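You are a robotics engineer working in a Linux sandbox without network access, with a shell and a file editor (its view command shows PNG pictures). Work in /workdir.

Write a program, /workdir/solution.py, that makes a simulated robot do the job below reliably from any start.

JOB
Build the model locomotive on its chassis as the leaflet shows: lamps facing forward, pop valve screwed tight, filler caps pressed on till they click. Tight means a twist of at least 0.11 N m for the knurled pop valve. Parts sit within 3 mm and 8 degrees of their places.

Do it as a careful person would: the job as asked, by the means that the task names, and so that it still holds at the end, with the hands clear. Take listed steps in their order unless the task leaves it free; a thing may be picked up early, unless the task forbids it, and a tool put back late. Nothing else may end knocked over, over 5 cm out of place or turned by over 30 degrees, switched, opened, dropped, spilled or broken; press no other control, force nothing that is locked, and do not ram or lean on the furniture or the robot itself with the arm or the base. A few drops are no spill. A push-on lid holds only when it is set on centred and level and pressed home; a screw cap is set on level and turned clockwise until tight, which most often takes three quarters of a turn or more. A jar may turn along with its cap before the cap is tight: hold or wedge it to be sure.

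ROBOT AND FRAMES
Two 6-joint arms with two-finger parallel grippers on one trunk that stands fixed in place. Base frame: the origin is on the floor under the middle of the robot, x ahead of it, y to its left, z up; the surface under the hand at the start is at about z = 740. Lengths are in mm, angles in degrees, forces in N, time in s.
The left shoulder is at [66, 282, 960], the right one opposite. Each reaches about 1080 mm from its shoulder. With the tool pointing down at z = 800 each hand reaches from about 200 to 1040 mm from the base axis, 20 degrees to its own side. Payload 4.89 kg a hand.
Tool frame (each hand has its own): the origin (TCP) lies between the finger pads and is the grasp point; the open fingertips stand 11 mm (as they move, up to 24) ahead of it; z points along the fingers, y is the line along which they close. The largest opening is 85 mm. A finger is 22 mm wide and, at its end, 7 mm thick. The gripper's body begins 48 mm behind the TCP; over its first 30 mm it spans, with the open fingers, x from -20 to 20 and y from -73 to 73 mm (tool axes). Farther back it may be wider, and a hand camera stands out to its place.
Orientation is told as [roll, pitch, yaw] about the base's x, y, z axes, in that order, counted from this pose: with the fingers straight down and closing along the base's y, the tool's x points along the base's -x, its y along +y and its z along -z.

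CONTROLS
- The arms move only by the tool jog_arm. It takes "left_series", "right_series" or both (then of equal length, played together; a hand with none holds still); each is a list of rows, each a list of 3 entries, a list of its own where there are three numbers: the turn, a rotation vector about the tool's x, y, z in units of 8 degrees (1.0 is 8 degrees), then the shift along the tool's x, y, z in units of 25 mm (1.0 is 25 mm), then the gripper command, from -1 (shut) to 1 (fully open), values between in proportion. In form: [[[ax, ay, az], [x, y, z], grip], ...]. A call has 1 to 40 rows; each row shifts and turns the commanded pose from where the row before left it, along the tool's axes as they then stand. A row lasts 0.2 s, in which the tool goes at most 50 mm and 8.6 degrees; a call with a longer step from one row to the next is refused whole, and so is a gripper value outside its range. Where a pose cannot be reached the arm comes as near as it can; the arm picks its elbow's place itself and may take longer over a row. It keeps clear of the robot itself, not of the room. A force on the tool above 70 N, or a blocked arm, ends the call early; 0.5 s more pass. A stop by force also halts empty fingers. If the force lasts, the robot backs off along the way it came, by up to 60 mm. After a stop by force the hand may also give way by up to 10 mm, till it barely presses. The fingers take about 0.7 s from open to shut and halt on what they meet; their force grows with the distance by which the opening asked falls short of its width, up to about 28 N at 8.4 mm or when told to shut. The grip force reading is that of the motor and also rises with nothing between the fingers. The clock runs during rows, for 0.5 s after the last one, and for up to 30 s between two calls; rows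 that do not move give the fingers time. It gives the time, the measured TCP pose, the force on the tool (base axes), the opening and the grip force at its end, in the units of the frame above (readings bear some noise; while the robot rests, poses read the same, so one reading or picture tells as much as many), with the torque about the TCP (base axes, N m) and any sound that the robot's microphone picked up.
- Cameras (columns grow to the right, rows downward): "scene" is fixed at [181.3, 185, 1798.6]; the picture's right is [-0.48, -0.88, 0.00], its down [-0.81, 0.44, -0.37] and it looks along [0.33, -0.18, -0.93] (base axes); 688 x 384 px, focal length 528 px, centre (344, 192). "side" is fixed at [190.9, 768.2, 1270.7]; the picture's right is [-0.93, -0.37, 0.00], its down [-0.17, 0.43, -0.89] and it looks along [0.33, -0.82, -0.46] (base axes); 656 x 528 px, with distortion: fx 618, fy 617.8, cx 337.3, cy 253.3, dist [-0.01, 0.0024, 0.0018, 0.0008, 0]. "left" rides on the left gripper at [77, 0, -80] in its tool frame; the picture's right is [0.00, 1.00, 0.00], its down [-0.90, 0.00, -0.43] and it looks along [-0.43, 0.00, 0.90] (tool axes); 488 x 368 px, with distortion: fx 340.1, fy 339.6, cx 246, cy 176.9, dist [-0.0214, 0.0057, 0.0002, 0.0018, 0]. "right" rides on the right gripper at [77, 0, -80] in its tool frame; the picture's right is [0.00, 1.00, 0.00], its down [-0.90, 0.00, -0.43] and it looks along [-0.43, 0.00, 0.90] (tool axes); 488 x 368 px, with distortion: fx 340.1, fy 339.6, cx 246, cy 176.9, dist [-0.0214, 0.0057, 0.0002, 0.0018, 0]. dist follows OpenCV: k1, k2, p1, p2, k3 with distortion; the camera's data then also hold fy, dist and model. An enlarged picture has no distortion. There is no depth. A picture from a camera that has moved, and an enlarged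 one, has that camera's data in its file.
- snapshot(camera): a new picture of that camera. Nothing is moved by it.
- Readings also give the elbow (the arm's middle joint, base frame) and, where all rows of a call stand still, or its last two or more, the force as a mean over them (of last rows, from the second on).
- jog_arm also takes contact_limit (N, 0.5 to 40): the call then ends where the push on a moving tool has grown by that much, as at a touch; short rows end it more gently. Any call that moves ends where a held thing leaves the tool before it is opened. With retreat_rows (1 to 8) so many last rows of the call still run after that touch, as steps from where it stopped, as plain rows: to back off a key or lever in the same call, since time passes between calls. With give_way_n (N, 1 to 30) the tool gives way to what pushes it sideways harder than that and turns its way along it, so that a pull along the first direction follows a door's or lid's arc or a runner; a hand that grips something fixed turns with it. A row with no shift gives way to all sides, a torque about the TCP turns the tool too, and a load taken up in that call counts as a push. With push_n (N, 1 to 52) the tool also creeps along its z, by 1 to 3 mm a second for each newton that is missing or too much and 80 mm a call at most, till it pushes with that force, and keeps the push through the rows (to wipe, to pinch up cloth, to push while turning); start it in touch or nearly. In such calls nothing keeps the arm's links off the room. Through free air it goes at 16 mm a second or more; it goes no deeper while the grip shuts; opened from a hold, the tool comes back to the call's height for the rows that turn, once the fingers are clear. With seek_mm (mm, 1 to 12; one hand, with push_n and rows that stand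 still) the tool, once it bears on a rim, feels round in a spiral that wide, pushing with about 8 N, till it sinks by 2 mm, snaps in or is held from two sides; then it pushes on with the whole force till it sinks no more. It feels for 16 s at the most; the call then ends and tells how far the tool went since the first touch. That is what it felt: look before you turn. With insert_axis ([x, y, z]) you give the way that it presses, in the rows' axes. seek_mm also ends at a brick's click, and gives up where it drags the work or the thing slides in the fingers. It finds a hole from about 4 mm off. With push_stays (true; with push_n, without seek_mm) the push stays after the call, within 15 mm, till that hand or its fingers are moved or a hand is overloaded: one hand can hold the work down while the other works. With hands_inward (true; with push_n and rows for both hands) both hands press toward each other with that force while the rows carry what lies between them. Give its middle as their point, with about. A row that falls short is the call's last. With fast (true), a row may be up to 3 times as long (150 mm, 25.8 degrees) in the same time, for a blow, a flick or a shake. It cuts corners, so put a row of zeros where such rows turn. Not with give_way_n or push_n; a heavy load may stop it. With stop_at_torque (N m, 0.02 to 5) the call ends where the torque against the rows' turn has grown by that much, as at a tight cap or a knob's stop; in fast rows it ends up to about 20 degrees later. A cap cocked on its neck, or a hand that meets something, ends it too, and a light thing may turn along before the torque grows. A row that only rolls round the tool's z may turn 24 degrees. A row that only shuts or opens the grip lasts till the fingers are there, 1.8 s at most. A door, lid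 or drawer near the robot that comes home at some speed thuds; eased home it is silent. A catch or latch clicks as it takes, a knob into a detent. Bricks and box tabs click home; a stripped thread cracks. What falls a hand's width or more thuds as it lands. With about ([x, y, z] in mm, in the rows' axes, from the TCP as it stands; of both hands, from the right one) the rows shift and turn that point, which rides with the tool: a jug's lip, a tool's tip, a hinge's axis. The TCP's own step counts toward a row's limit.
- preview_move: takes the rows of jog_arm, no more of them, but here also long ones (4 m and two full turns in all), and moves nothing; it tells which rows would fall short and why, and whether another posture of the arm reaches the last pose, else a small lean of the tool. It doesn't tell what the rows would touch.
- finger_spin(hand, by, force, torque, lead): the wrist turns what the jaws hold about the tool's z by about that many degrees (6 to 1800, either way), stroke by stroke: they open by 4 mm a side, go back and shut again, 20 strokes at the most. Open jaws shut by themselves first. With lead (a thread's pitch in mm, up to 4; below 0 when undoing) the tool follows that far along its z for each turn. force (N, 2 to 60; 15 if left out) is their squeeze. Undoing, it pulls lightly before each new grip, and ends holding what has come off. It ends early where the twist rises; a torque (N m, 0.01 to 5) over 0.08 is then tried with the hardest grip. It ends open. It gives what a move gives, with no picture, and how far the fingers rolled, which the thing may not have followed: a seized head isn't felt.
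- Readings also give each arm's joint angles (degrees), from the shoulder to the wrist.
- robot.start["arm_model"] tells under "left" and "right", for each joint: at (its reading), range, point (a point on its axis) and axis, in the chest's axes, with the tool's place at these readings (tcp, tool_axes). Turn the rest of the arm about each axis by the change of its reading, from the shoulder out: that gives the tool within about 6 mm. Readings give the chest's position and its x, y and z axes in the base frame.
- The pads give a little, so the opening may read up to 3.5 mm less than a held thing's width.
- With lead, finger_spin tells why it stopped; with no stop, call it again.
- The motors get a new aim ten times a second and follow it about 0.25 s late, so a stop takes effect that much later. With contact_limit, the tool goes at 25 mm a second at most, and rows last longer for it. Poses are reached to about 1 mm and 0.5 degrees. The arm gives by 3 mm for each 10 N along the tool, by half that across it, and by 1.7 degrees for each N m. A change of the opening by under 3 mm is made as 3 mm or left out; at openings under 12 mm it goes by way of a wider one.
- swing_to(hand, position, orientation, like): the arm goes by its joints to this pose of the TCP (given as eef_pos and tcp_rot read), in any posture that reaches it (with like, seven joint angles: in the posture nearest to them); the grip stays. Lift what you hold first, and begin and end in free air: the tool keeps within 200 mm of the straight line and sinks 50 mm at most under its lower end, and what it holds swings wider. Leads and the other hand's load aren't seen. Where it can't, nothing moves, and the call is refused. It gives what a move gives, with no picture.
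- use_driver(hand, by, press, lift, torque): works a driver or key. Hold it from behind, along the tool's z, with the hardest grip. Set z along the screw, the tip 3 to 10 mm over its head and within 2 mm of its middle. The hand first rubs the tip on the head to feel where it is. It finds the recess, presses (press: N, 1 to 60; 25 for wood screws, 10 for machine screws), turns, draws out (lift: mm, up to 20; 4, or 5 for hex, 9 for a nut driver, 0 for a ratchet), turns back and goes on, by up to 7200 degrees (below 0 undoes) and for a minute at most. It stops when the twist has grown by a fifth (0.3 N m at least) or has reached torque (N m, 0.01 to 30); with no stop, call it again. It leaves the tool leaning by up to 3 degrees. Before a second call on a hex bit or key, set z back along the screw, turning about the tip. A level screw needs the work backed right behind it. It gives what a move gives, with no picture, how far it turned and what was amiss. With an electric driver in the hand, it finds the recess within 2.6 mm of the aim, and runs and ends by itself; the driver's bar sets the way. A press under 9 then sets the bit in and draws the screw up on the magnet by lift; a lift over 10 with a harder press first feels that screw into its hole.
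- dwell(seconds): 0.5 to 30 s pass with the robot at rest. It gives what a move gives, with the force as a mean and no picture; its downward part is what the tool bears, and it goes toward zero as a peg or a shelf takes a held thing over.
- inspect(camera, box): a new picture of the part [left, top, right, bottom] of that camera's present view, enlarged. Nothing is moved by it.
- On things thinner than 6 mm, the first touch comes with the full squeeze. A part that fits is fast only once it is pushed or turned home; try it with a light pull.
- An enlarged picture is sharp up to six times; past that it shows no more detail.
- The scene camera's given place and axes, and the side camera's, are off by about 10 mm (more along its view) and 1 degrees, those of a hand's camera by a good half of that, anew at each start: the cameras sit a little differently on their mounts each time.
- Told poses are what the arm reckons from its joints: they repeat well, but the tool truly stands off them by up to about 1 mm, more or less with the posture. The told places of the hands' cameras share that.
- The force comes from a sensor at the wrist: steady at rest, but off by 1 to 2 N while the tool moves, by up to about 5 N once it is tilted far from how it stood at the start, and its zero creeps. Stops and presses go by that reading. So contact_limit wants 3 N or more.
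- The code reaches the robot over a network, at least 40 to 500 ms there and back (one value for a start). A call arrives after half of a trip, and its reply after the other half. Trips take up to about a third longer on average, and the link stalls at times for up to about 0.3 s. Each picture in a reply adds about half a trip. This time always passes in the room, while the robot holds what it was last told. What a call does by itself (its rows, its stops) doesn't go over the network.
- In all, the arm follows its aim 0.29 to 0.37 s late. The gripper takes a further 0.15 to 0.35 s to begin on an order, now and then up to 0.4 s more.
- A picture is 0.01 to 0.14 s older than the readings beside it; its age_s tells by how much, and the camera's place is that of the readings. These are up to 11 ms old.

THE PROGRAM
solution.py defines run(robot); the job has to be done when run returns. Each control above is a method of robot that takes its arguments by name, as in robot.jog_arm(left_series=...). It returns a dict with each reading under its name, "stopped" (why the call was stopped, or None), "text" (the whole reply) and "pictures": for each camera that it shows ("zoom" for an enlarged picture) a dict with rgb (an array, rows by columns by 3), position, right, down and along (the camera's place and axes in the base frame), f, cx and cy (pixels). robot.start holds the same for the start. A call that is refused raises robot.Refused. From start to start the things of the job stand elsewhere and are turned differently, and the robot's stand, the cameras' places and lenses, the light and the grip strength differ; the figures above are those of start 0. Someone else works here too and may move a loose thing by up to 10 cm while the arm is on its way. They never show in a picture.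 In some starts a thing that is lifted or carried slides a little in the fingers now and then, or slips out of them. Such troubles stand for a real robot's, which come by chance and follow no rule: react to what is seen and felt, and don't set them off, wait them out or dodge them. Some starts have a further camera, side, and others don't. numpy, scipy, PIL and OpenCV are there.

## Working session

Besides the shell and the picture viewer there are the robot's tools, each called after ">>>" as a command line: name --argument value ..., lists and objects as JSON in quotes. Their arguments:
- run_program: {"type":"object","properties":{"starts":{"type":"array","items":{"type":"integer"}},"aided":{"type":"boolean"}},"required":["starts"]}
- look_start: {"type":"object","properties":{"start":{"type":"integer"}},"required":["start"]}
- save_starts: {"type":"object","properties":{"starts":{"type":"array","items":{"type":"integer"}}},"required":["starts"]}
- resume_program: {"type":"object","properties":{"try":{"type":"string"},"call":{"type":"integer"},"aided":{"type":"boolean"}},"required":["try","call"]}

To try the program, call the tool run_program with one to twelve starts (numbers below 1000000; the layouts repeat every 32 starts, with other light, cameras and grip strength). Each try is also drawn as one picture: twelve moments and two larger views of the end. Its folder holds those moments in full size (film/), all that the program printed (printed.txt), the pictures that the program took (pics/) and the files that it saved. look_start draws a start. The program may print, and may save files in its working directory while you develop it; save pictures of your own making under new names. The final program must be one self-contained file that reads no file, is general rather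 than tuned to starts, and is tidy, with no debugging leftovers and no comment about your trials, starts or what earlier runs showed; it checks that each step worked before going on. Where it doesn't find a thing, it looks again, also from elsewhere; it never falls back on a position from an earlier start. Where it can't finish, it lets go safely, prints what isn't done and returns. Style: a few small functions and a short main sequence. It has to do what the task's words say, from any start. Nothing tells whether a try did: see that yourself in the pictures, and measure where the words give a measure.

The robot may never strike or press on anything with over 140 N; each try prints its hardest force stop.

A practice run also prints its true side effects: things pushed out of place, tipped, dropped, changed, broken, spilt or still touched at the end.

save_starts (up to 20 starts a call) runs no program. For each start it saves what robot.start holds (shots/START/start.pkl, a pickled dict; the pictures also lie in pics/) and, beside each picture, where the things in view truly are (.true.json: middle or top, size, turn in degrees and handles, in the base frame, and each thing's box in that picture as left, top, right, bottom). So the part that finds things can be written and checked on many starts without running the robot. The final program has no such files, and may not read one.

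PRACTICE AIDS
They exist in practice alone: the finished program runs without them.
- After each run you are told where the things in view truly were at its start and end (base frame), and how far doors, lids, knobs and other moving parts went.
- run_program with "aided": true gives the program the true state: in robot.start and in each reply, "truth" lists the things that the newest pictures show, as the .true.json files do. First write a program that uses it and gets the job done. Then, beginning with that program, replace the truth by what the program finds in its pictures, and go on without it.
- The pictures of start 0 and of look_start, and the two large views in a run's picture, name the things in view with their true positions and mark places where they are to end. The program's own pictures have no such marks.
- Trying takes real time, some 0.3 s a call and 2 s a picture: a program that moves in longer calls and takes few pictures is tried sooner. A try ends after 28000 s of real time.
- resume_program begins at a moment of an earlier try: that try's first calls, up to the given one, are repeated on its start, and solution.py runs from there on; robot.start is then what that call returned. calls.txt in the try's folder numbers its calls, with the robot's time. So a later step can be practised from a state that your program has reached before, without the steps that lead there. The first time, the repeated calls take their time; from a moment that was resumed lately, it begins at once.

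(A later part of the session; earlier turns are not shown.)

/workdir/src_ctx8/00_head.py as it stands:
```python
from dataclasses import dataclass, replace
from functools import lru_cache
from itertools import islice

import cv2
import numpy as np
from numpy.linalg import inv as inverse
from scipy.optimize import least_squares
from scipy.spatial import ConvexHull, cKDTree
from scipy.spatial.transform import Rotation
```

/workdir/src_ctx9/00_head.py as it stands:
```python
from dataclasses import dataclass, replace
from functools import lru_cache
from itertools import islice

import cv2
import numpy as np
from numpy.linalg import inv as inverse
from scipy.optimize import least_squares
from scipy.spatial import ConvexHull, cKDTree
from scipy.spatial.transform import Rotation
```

>>> run_program --starts '[77,78,79,96,97,99]'

```text
start 77: the program ran to its end; ended at 1687 s after 876 calls; force stops 0; side effects: none; picture: runs/031_start77/film.png
truly, at the start (base frame, mm): side tank middle [513.0, 335.0, 767.0], turned 179.0 degrees; side tank middle [499.0, 173.0, 767.0], turned -178.0 degrees; green boiler middle [678.0, 470.0, 776.0], turned -159.0 degrees; black smokebox middle [506.0, 35.0, 786.0], turned -1.0 degrees; smokebox door middle [594.0, -162.0, 773.0], turned -171.0 degrees; copper capped chimney middle [820.0, -249.0, 752.0], turned -91.0 degrees; brass dome middle [718.0, -340.0, 755.0], turned 174.0 degrees; red gas tank middle [772.0, 107.0, 771.0], turned -133.0 degrees; cab front middle [633.0, 292.0, 797.0], turned -90.0 degrees; coal bunker middle [633.0, 377.0, 797.0], turned -90.0 degrees; cab roof middle [513.0, -298.0, 758.0], turned -45.0 degrees; front buffer middle [523.0, -39.0, 757.0], turned 115.0 degrees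; white head lamp middle [465.0, -83.0, 749.0], turned 58.0 degrees; front buffer middle [488.0, -145.0, 755.0], turned 153.0 degrees; white head lamp middle [661.0, -103.0, 761.0], turned -25.0 degrees; tank filler cap middle [618.0, 253.0, 755.0], turned 56.0 degrees
truly, at the end (base frame, mm): side tank middle [642.0, 70.0, 839.0], turned 90.0 degrees; side tank middle [719.0, 71.0, 839.0], turned -90.0 degrees; green boiler middle [680.0, 66.0, 857.0], turned -89.0 degrees; black smokebox middle [680.0, -10.0, 858.0], turned -89.0 degrees; smokebox door middle [681.0, -31.0, 855.0], turned -89.0 degrees; copper capped chimney middle [680.0, -11.0, 906.0], turned -132.0 degrees; brass dome middle [681.0, 44.0, 895.0], turned 19.0 degrees; red gas tank middle [680.0, 153.0, 843.0], turned -51.0 degrees; cab front middle [680.0, 130.0, 869.0], turned -90.0 degrees; coal bunker middle [680.0, 181.0, 869.0], turned -90.0 degrees; cab roof middle [681.0, 152.0, 919.0], turned -90.0 degrees; front buffer middle [712.0, -52.0, 807.0], turned -92.0 degrees; white head lamp middle [640.0, -42.0, 833.0], turned -90.0 degrees; front buffer middle [648.0, -52.0, 807.0], turned -89.0 degrees; white head lamp middle [721.0, -42.0, 833.0], turned -90.0 degrees; tank filler cap middle [642.0, 70.0, 858.0], turned -140.0 degrees
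Setback: no free way for the hand.
The locomotive is built.

start 78: the program ran to its end; ended at 2100 s after 915 calls; force stops 0; side effects: none; picture: runs/031_start78/film.png
truly, at the start (base frame, mm): side tank middle [313.0, 276.0, 767.0], turned -67.0 degrees; side tank middle [327.0, 127.0, 767.0], turned -90.0 degrees; green boiler middle [561.0, 256.0, 785.0], turned 35.0 degrees; black smokebox middle [302.0, 24.0, 786.0], turned -78.0 degrees; smokebox door middle [430.0, -258.0, 777.0], turned -90.0 degrees; copper capped chimney middle [300.0, -309.0, 772.0], turned -79.0 degrees; brass dome middle [550.0, -440.0, 755.0], turned 20.0 degrees; red gas tank middle [312.0, -153.0, 771.0], turned -17.0 degrees; cab front middle [433.0, 192.0, 797.0], turned -90.0 degrees; coal bunker middle [433.0, 277.0, 797.0], turned -90.0 degrees; cab roof middle [383.0, -362.0, 763.0], turned -16.0 degrees; front buffer middle [276.0, -235.0, 752.0], turned 160.0 degrees; white head lamp middle [454.0, -211.0, 761.0], turned 40.0 degrees; front buffer middle [374.0, -114.0, 757.0], turned 19.0 degrees; white head lamp middle [388.0, -193.0, 761.0], turned 9.0 degrees; tank filler cap middle [395.0, 131.0, 755.0], turned 46.0 degrees
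truly, at the end (base frame, mm): side tank middle [443.0, -31.0, 839.0], turned 90.0 degrees; side tank middle [520.0, -31.0, 839.0], turned 90.0 degrees; green boiler middle [481.0, -35.0, 857.0], turned -90.0 degrees; black smokebox middle [481.0, -111.0, 858.0], turned -90.0 degrees; smokebox door middle [480.0, -131.0, 855.0], turned -91.0 degrees; copper capped chimney middle [481.0, -111.0, 906.0], turned -72.0 degrees; brass dome middle [482.0, -57.0, 895.0], turned 146.0 degrees; red gas tank middle [481.0, 52.0, 843.0], turned 10.0 degrees; cab front middle [482.0, 30.0, 869.0], turned 90.0 degrees; coal bunker middle [481.0, 81.0, 869.0], turned -90.0 degrees; cab roof middle [482.0, 53.0, 919.0], turned -90.0 degrees; front buffer middle [449.0, -153.0, 807.0], turned -90.0 degrees; white head lamp middle [522.0, -143.0, 833.0], turned -90.0 degrees; front buffer middle [513.0, -153.0, 807.0], turned -91.0 degrees; white head lamp middle [440.0, -142.0, 833.0], turned -90.0 degrees; tank filler cap middle [443.0, -31.0, 858.0], turned -55.0 degrees
Setback: the cab front has left the fingers.
Setback: the cab front would not go on.
Not set down yet: no free way for the hand.
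Not set down yet: no free way for the hand.
Not set down yet: no free way for the hand.
Not set down yet: no free way for the hand.
The locomotive is built.

start 79: the program ran to its end; ended at 1627 s after 841 calls; force stops 0; side effects: none; picture: runs/031_start79/film.png
truly, at the start (base frame, mm): side tank middle [453.0, 279.0, 767.0], turned 71.0 degrees; side tank middle [443.0, 139.0, 767.0], turned 87.0 degrees; green boiler middle [725.0, 286.0, 785.0], turned 156.0 degrees; black smokebox middle [637.0, -217.0, 786.0], turned 162.0 degrees; smokebox door middle [476.0, -45.0, 768.0], turned 157.0 degrees; copper capped chimney middle [756.0, -276.0, 763.0], turned -34.0 degrees; brass dome middle [470.0, -289.0, 764.0], turned -53.0 degrees; red gas tank middle [484.0, 35.0, 771.0], turned 63.0 degrees; cab front middle [583.0, 192.0, 797.0], turned -90.0 degrees; coal bunker middle [583.0, 277.0, 797.0], turned -90.0 degrees; cab roof middle [636.0, -438.0, 748.0], turned -97.0 degrees; front buffer middle [404.0, -185.0, 746.0], turned 9.0 degrees; white head lamp middle [718.0, -92.0, 761.0], turned -81.0 degrees; front buffer middle [474.0, -177.0, 756.0], turned -115.0 degrees; white head lamp middle [507.0, -106.0, 761.0], turned -70.0 degrees; tank filler cap middle [531.0, -36.0, 755.0], turned 28.0 degrees
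truly, at the end (base frame, mm): side tank middle [591.0, -30.0, 839.0], turned -90.0 degrees; side tank middle [669.0, -30.0, 839.0], turned -90.0 degrees; green boiler middle [630.0, -35.0, 857.0], turned -90.0 degrees; black smokebox middle [630.0, -111.0, 858.0], turned -90.0 degrees; smokebox door middle [630.0, -131.0, 855.0], turned -90.0 degrees; copper capped chimney middle [630.0, -111.0, 906.0], turned 172.0 degrees; brass dome middle [630.0, -57.0, 895.0], turned -175.0 degrees; red gas tank middle [630.0, 54.0, 843.0], turned 55.0 degrees; cab front middle [630.0, 30.0, 869.0], turned -90.0 degrees; coal bunker middle [630.0, 81.0, 869.0], turned -90.0 degrees; cab roof middle [630.0, 52.0, 919.0], turned -90.0 degrees; front buffer middle [598.0, -152.0, 807.0], turned -90.0 degrees; white head lamp middle [671.0, -142.0, 833.0], turned -90.0 degrees; front buffer middle [662.0, -152.0, 807.0], turned -90.0 degrees; white head lamp middle [589.0, -141.0, 833.0], turned -90.0 degrees; tank filler cap middle [591.0, -30.0, 858.0], turned -68.0 degrees
The locomotive is built.

start 96: the program ran to its end; ended at 1593 s after 850 calls; force stops 0; side effects: none; picture: runs/031_start96/film.png
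truly, at the start (base frame, mm): side tank middle [558.0, 347.0, 758.0], turned 45.0 degrees; side tank middle [379.0, 60.0, 765.0], turned 110.0 degrees; green boiler middle [656.0, 249.0, 785.0], turned -83.0 degrees; black smokebox middle [630.0, -283.0, 786.0], turned -90.0 degrees; smokebox door middle [416.0, -85.0, 768.0], turned -74.0 degrees; copper capped chimney middle [642.0, -351.0, 772.0], turned 22.0 degrees; brass dome middle [571.0, -464.0, 755.0], turned 88.0 degrees; red gas tank middle [352.0, -155.0, 751.0], turned -88.0 degrees; cab front middle [533.0, 142.0, 797.0], turned -90.0 degrees; coal bunker middle [533.0, 227.0, 797.0], turned -90.0 degrees; cab roof middle [425.0, -472.0, 753.0], turned 78.0 degrees; front buffer middle [406.0, -35.0, 756.0], turned -40.0 degrees; white head lamp middle [624.0, 125.0, 761.0], turned 171.0 degrees; front buffer middle [465.0, -161.0, 757.0], turned -5.0 degrees; white head lamp middle [660.0, -96.0, 761.0], turned 59.0 degrees; tank filler cap middle [501.0, 60.0, 755.0], turned -154.0 degrees
truly, at the end (base frame, mm): side tank middle [541.0, -79.0, 839.0], turned -90.0 degrees; side tank middle [619.0, -80.0, 839.0], turned -90.0 degrees; green boiler middle [581.0, -85.0, 857.0], turned -90.0 degrees; black smokebox middle [580.0, -160.0, 858.0], turned -90.0 degrees; smokebox door middle [580.0, -181.0, 855.0], turned -89.0 degrees; copper capped chimney middle [580.0, -160.0, 906.0], turned -142.0 degrees; brass dome middle [581.0, -107.0, 895.0], turned -74.0 degrees; red gas tank middle [580.0, 3.0, 843.0], turned 87.0 degrees; cab front middle [580.0, -20.0, 869.0], turned -90.0 degrees; coal bunker middle [581.0, 31.0, 869.0], turned -90.0 degrees; cab roof middle [581.0, 3.0, 919.0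], turned -90.0 degrees; front buffer middle [549.0, -202.0, 807.0], turned -89.0 degrees; white head lamp middle [622.0, -192.0, 833.0], turned -90.0 degrees; front buffer middle [612.0, -202.0, 807.0], turned -90.0 degrees; white head lamp middle [540.0, -192.0, 833.0], turned -90.0 degrees; tank filler cap middle [541.0, -79.0, 858.0], turned -110.0 degrees
The locomotive is built.

start 97: the program ran to its end; ended at 1613 s after 890 calls; force stops 0; side effects: none; picture: runs/031_start97/film.png
truly, at the start (base frame, mm): side tank middle [453.0, 140.0, 767.0], turned 57.0 degrees; side tank middle [535.0, 31.0, 767.0], turned 147.0 degrees; green boiler middle [538.0, 344.0, 776.0], turned -160.0 degrees; black smokebox middle [944.0, -90.0, 786.0], turned -124.0 degrees; smokebox door middle [849.0, -206.0, 768.0], turned 168.0 degrees; copper capped chimney middle [1026.0, -104.0, 772.0], turned -89.0 degrees; brass dome middle [1053.0, -152.0, 764.0], turned 128.0 degrees; red gas tank middle [766.0, -163.0, 771.0], turned 31.0 degrees; cab front middle [595.0, 159.0, 797.0], turned -45.0 degrees; coal bunker middle [535.0, 219.0, 797.0], turned -45.0 degrees; cab roof middle [945.0, -317.0, 759.0], turned 115.0 degrees; front buffer middle [792.0, -129.0, 757.0], turned -37.0 degrees; white head lamp middle [441.0, 75.0, 749.0], turned -94.0 degrees; front buffer middle [653.0, -146.0, 747.0], turned -1.0 degrees; white head lamp middle [616.0, 8.0, 761.0], turned 128.0 degrees; tank filler cap middle [660.0, 26.0, 755.0], turned -45.0 degrees
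truly, at the end (base frame, mm): side tank middle [757.0, 7.0, 839.0], turned 135.0 degrees; side tank middle [813.0, 63.0, 839.0], turned 135.0 degrees; green boiler middle [788.0, 32.0, 857.0], turned -44.0 degrees; black smokebox middle [842.0, -21.0, 858.0], turned -45.0 degrees; smokebox door middle [856.0, -35.0, 855.0], turned -45.0 degrees; copper capped chimney middle [842.0, -22.0, 906.0], turned -75.0 degrees; brass dome middle [804.0, 17.0, 895.0], turned 143.0 degrees; red gas tank middle [726.0, 94.0, 843.0], turned 91.0 degrees; cab front middle [742.0, 78.0, 869.0], turned 135.0 degrees; coal bunker middle [707.0, 114.0, 869.0], turned -44.0 degrees; cab roof middle [727.0, 94.0, 919.0], turned 135.0 degrees; front buffer middle [894.0, -28.0, 807.0], turned -43.0 degrees; white head lamp middle [835.0, -73.0, 833.0], turned -45.0 degrees; front buffer middle [849.0, -74.0, 807.0], turned -45.0 degrees; white head lamp middle [894.0, -15.0, 833.0], turned -45.0 degrees; tank filler cap middle [813.0, 63.0, 858.0], turned -96.0 degrees
The locomotive is built.

start 99: the program ran to its end; ended at 2022 s after 1140 calls; force stops 0; side effects: none; picture: runs/031_start99/film.png
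truly, at the start (base frame, mm): side tank middle [256.0, 240.0, 767.0], turned -127.0 degrees; side tank middle [290.0, 96.0, 767.0], turned 92.0 degrees; green boiler middle [513.0, 242.0, 785.0], turned 41.0 degrees; black smokebox middle [274.0, -206.0, 786.0], turned -16.0 degrees; smokebox door middle [394.0, -260.0, 768.0], turned -113.0 degrees; copper capped chimney middle [504.0, -474.0, 763.0], turned -79.0 degrees; brass dome middle [458.0, -348.0, 764.0], turned -17.0 degrees; red gas tank middle [251.0, -136.0, 771.0], turned 106.0 degrees; cab front middle [383.0, 142.0, 797.0], turned -90.0 degrees; coal bunker middle [383.0, 227.0, 797.0], turned -90.0 degrees; cab roof middle [270.0, -441.0, 758.0], turned 72.0 degrees; front buffer middle [307.0, -297.0, 757.0], turned 161.0 degrees; white head lamp middle [473.0, 106.0, 761.0], turned 78.0 degrees; front buffer middle [291.0, -24.0, 756.0], turned -79.0 degrees; white head lamp middle [522.0, -4.0, 761.0], turned 105.0 degrees; tank filler cap middle [381.0, 95.0, 755.0], turned -26.0 degrees
truly, at the end (base frame, mm): side tank middle [391.0, -80.0, 839.0], turned 90.0 degrees; side tank middle [469.0, -80.0, 839.0], turned -90.0 degrees; green boiler middle [430.0, -85.0, 857.0], turned -90.0 degrees; black smokebox middle [430.0, -160.0, 858.0], turned -91.0 degrees; smokebox door middle [430.0, -181.0, 855.0], turned -91.0 degrees; copper capped chimney middle [430.0, -160.0, 906.0], turned -47.0 degrees; brass dome middle [430.0, -107.0, 895.0], turned 115.0 degrees; red gas tank middle [430.0, 3.0, 843.0], turned 114.0 degrees; cab front middle [430.0, -19.0, 869.0], turned -90.0 degrees; coal bunker middle [430.0, 31.0, 869.0], turned -90.0 degrees; cab roof middle [430.0, 2.0, 919.0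], turned 89.0 degrees; front buffer middle [462.0, -202.0, 807.0], turned -92.0 degrees; white head lamp middle [390.0, -192.0, 833.0], turned -90.0 degrees; front buffer middle [398.0, -202.0, 807.0], turned -89.0 degrees; white head lamp middle [471.0, -192.0, 833.0], turned -90.0 degrees; tank filler cap middle [391.0, -80.0, 858.0], turned 118.0 degrees
Setback: the fingers did not close on the filler cap.
Setback: the dome has left the fingers.
Setback: the smokebox door has left the fingers.
Setback: the buffer has left the fingers.
The locomotive is built.
```

```bash
cd /workdir; ./L 031_start77 | grep -B7 -A2 "no free way" | cut -c1-150; echo; ./L 031_start78 | awk '/===== cab front/{f=1} /===== cab roof/{f=0} f' | grep -vE "< jog|survey|moved" | cut -c1-135 | head -48
```

```text
927#615 chassis 152 0.99 150 [-0.23 0.1 0. ] [0.16 0.31 0. -0. 0. 0.14]
930#617 touch [-0.24 0.16 -0.26 0.09 0.19 -0.14] F [-0.8 0.3 2.1] op 7.5
932#619 ===== cab front
943#626 examined cab front left 154 0.76 0.46 0.0 [-0.1 -0.1 0.1 0. 0.1 0.4]
943#626 in place? cab front [0.03 0.17 0.13] 0.37
943#626 in place? cab front [0.03 0.17 0.13] 0.37
943#626 ===== cab roof
960#626 SETBACK no free way for the hand 
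965#627 ===== cab roof
969#633 chassis anew 155 [0.89 0.89 0.89] [0.11 0.31 -0. -0. 0. 0.05] [0.27 0.62 0. -0. 0. 0.18]

950#585 ===== cab front
958#591 examined cab front left 146 0.78 0.84 0.0 [-0.2 0.1 -0.7 -0.2 0. 179.8]
958#591 plan left cost 1.14 w 7.6 grip [0. -2.65 101.94] leans [(10.0), (10.0)]
961#598 last look 147 0.8 174 [-0.09 0.03 -0.04] [0.13 0.04 0. ]
963#601 gripped cab front opening 8.1 of 7.6 miss [-0.32 0.12 0.36 -0.09 -0.14 0.14] F [1.1 -1. -1.6]
969#604 SETBACK the cab front has left the fingers 
971#606 ===== cab front
975#613 chassis anew 148 [0.8 0.8 0.8] [0. 0.13 0. -0. -0. 0.02] [0.05 0.36 0. 0. -0. -0.11]
992#631 examined cab front left 159 0.71 0.38 0.0 [-0.4 -0.3 -0.3 -0.1 0.2 -0.1]
992#631 plan left cost 2.15 w 5.0 grip [-0. 0. 114.31] leans [(0.0), (0.0)]
999#639 last look 160 0.62 179 [0.04 0. 0.03] [-0.47 0.07 -0.01]
1001#642 gripped cab front opening 4.8 of 5.0 miss [0.37 0.07 -0.7 0.42 0.07 -0.4 ] F [0.2 -0.8 -0.7]
1023#648 in hand 161 0.49 0.51 [-0.04 0.01 -1.09] [-0.19 -0.49 0.15]
1025#649 chassis 162 0.9 190 [0.45 -0.5 0. ] [0.55 0.72 0. 0. -0. -0.2 ]
1028#651 touch [0.39 -0.29 6.41 -0.04 -0.08 -0.17] F [0.4 -1.1 -0.1] op 0.0
1030#652 push [0.49 -0.09 6.21 0.06 -0.18 -0.27] F [-2.1 -1.4 8. ]
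1048#653 seek [2.19 2.81 6.31 -0.14 -0.08 -0.26] F [-3.3 0. 6.7]
1054#658 in hand 163 0.12 0.12 [-0.09 -0. -1.79] [-0.01 -1.22 0.05]
1055#659 chassis 164 0.74 191 [0.19 -0.14 0. ] [0.69 0.87 0. 0. -0. -0.24]
1058#661 touch [-0.15 -0.79 6.31 -0.14 0.02 -0.12] F [0.6 -0.1 -0.2] op 0.0
1060#662 push [0.25 -0.59 6.21 -0.04 -0.08 -0.22] F [-1.3 0. 7.4]
1080#663 seek [1.74 2.52 6.31 -0.24 0.02 -0.22] F [-3.8 -0.2 6.5]
1081#664 SETBACK the cab front would not go on 
1171#670 ===== cab front
1177#677 chassis anew 165 [0.85 0.85 0.85] [-0.27 0.31 -0. 0. 0. -0.08] [0.43 1.18 0. 0. -0. -0.32]
1183#683 examined cab front left 168 0.71 0.51 0.0 [0.1 0.6 0. 0. -0.3 0.3]
1183#683 in place? cab front [-0.19 0.62 0.03] 0.44
1183#683 in place? cab front [-0.19 0.62 0.03] 0.44
```

```bash
cd /workdir; ls; wc -l src/*.py; cat src/00_head.py; cat src/50_hand.py
```

```text
L
S
__pycache__
build.py
core.py
dev.py
devhooks.py
e1.py
e2.py
ed.py
exp1.py
exp2.py
exp3.py
lab.py
m2.py
m3.py
m4.py
m5.py
m_ch.py
mock.py
mont.py
o1.txt
o2.txt
pics
runs
scene.py
shots
sim.py
solution.py
src
src_ctx3
src_ctx4
src_ctx7
src_ctx8
src_ctx9
start0
t1.py
t10.py
t11.py
t12.py
t13.py
t14.py
t15.py
t16.py
t17.py
t18.py
t19.py
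t2.py
t20.py
t21.py
t22.py
t23.py
t24.py
t25.py
t26.py
t27.py
t28.py
t29.py
t3.py
t30.py
t31.py
t32.py
t33.py
t34.py
t35.py
t36.py
t37.py
t38.py
t4.py
t40.py
t41.py
t42.py
t43.py
t44.py
t45.py
t46.py
t47.py
t48.py
t49.py
t5.py
t50.py
t51.py
t6.py
t7.py
t8.py
t9.py
tri.py
truth.py
v
vf.py
vw.py
x_drag.py
x_peck.py
x_pull.py
x_stress.py
    10 src/00_head.py
   216 src/10_geometry.py
   112 src/20_things.py
   108 src/25_kit.py
   126 src/30_vision.py
   202 src/35_colours.py
    89 src/40_kinematics.py
   115 src/50_hand.py
   257 src/60_moving.py
   126 src/70_looking.py
   213 src/72_finding.py
   272 src/80_gripping.py
   215 src/85_handling.py
   262 src/90_building.py
  2323 total
from dataclasses import dataclass, replace
from functools import lru_cache
from itertools import islice, product

import cv2
import numpy as np
from numpy.linalg import inv as inverse
from scipy.optimize import least_squares
from scipy.spatial import ConvexHull, cKDTree
from scipy.spatial.transform import Rotation
class Setback(Exception):
    """Something did not go as planned."""


class DeadEnd(Exception):
    """The job cannot be finished."""


class Hand:
    """One arm with its gripper and camera."""

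    def __init__(self, robot, side):
        self.robot, self.side = robot, side
        self.lens = robot.start["pictures"][side]
        self.lens_error, self.zoom_error, self.bias = pose(), 1.0, O      # found by calibrate()
        self.cast = None                                        # the mat's shade in this camera
        self.skews = []                                         # told places of the camera less those of the tool
        self.load = None                                        # the held part and its pose in the tool's frame
        self.width = 0.0                                        # the opening at which it was gripped
        self.tried = []                                         # tool poses of the grips that came to nothing
        self.clicked = False
        self.note(robot.start)
        self.asked = min(self.opening, OPEN)

    def note(self, reply):
        rotation = Rotation.from_euler("xyz", reply[f"{self.side}_tcp_rot"], degrees=True).as_matrix() @ DOWN
        self.reading = pose(reply[f"{self.side}_eef_pos"], rotation)
        self.pose = shifted(self.reading, self.bias + np.mean(self.skews or [O], axis=0))
        self.opening, self.force = reply[f"{self.side}_opening"], np.array(reply[f"{self.side}_contact_force"])
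        self.clicked |= "snap" in str(reply.get("heard"))
        if self.load:
            self.load[0].pose = self.pose @ self.load[1]
        return reply

    @property
    def holds(self):
        return self.load is not None and self.opening > self.width - 5

    def holding_at(self, place):
        """The tool's pose that brings the held part to this place."""
        return place @ inverse(self.load[1])

    @property
    def mount(self):
        return CAMERA_MOUNT @ self.lens_error

    @property
    def joints(self):
        return joints_for(self.side, self.pose)[0]

    def rows(self, tools):
        steps = [inverse(a) @ b for a, b in zip([self.pose, *tools], tools)]
        grip = float(np.clip(2 * self.asked / OPEN - 1, -1, 1))
        return [[(turn_vector(step) / 8).tolist(), (step[:3, 3] / 25).tolist(), grip] for step in steps]

    def reaches(self, tools):
        return "fall short" not in self.robot.preview_move(**{f"{self.side}_series": self.rows(tools)})["text"]

    def play(self, tools, **options):
        """Leads the tool through the poses, one row each; returns the last reply."""
        rows = self.rows(tools)
        for first in range(0, len(rows), 40):
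            reply = self.note(self.robot.jog_arm(**{f"{self.side}_series": rows[first:first + 40]}, **options))
            if self.load and not self.holds:
                raise Setback(f"the {self.load[0].shape.name} has left the fingers")
            if reply["stopped"]:
                break
        return reply

    def slide(self, target, step=10.0, **options):
        """Goes straight to a pose nearby; tells whether nothing stopped it."""
        return not self.play(between(self.pose, target, step), **options)["stopped"]

    def set_fingers(self, opening):
        self.asked = opening
        self.play([self.pose])

    def push(self, direction, force, rows=5, **options):
        """Presses along a direction given in the base frame."""
        axis = (self.pose[:3, :3].T @ direction).tolist()
        return self.play([self.pose] * rows, push_n=force, insert_axis=axis, **options)

    def view(self, points=None):
        """A picture from the hand's camera, enlarged round the points."""
        size = np.array(self.lens["rgb"].shape[1::-1])
        if points is None:
            return self.view_of(0 * size, size)
        pixels = View(self.lens, self.pose @ self.mount).project(points)
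        half = size / 2 * np.clip(((np.ptp(pixels, axis=0) + 24) / size).max(), 1 / 5, 1)
        middle = np.clip((pixels.min(0) + pixels.max(0)) / 2, half, size - half)
        return self.view_of(middle - half, middle + half)

    def quarters(self):
        half = np.array(self.lens["rgb"].shape[1::-1]) / 2
        return [self.view_of(corner, corner + half) for corner in half * grid((0, 1), (0, 1))]

    def view_of(self, low, high):
        picture = self.robot.inspect(camera=self.side, box=np.r_[low, high].round().astype(int).tolist())["pictures"]["zoom"]
        told = told_pose(picture)
        self.skews.append(told[:3, 3] - apply(self.reading, CAMERA_MOUNT[:3, 3]))
        self.pose = shifted(told, self.bias) @ inverse(CAMERA_MOUNT)
        picture = {**picture, "f": picture["f"] * self.zoom_error}
        return View(picture, self.pose @ self.mount, [Thing(finger_shape(round(self.opening)), self.pose)])


def told_pose(picture):
    u, _, vt = np.linalg.svd(np.c_[picture["right"], picture["down"], picture["along"]])
    return pose(picture["position"], u @ vt)


def between(start, end, step, degrees=6.0):
    """Evenly spaced poses that lead from one pose to another."""
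    shift, rotation = end[:3, 3] - start[:3, 3], turn_vector(end @ inverse(start))
    count = int(max(np.linalg.norm(shift) / step, np.linalg.norm(rotation) / degrees)) + 1
    return [nudged(start, np.r_[shift, rotation] * k / count, start[:3, 3]) for k in range(1, count + 1)]
```

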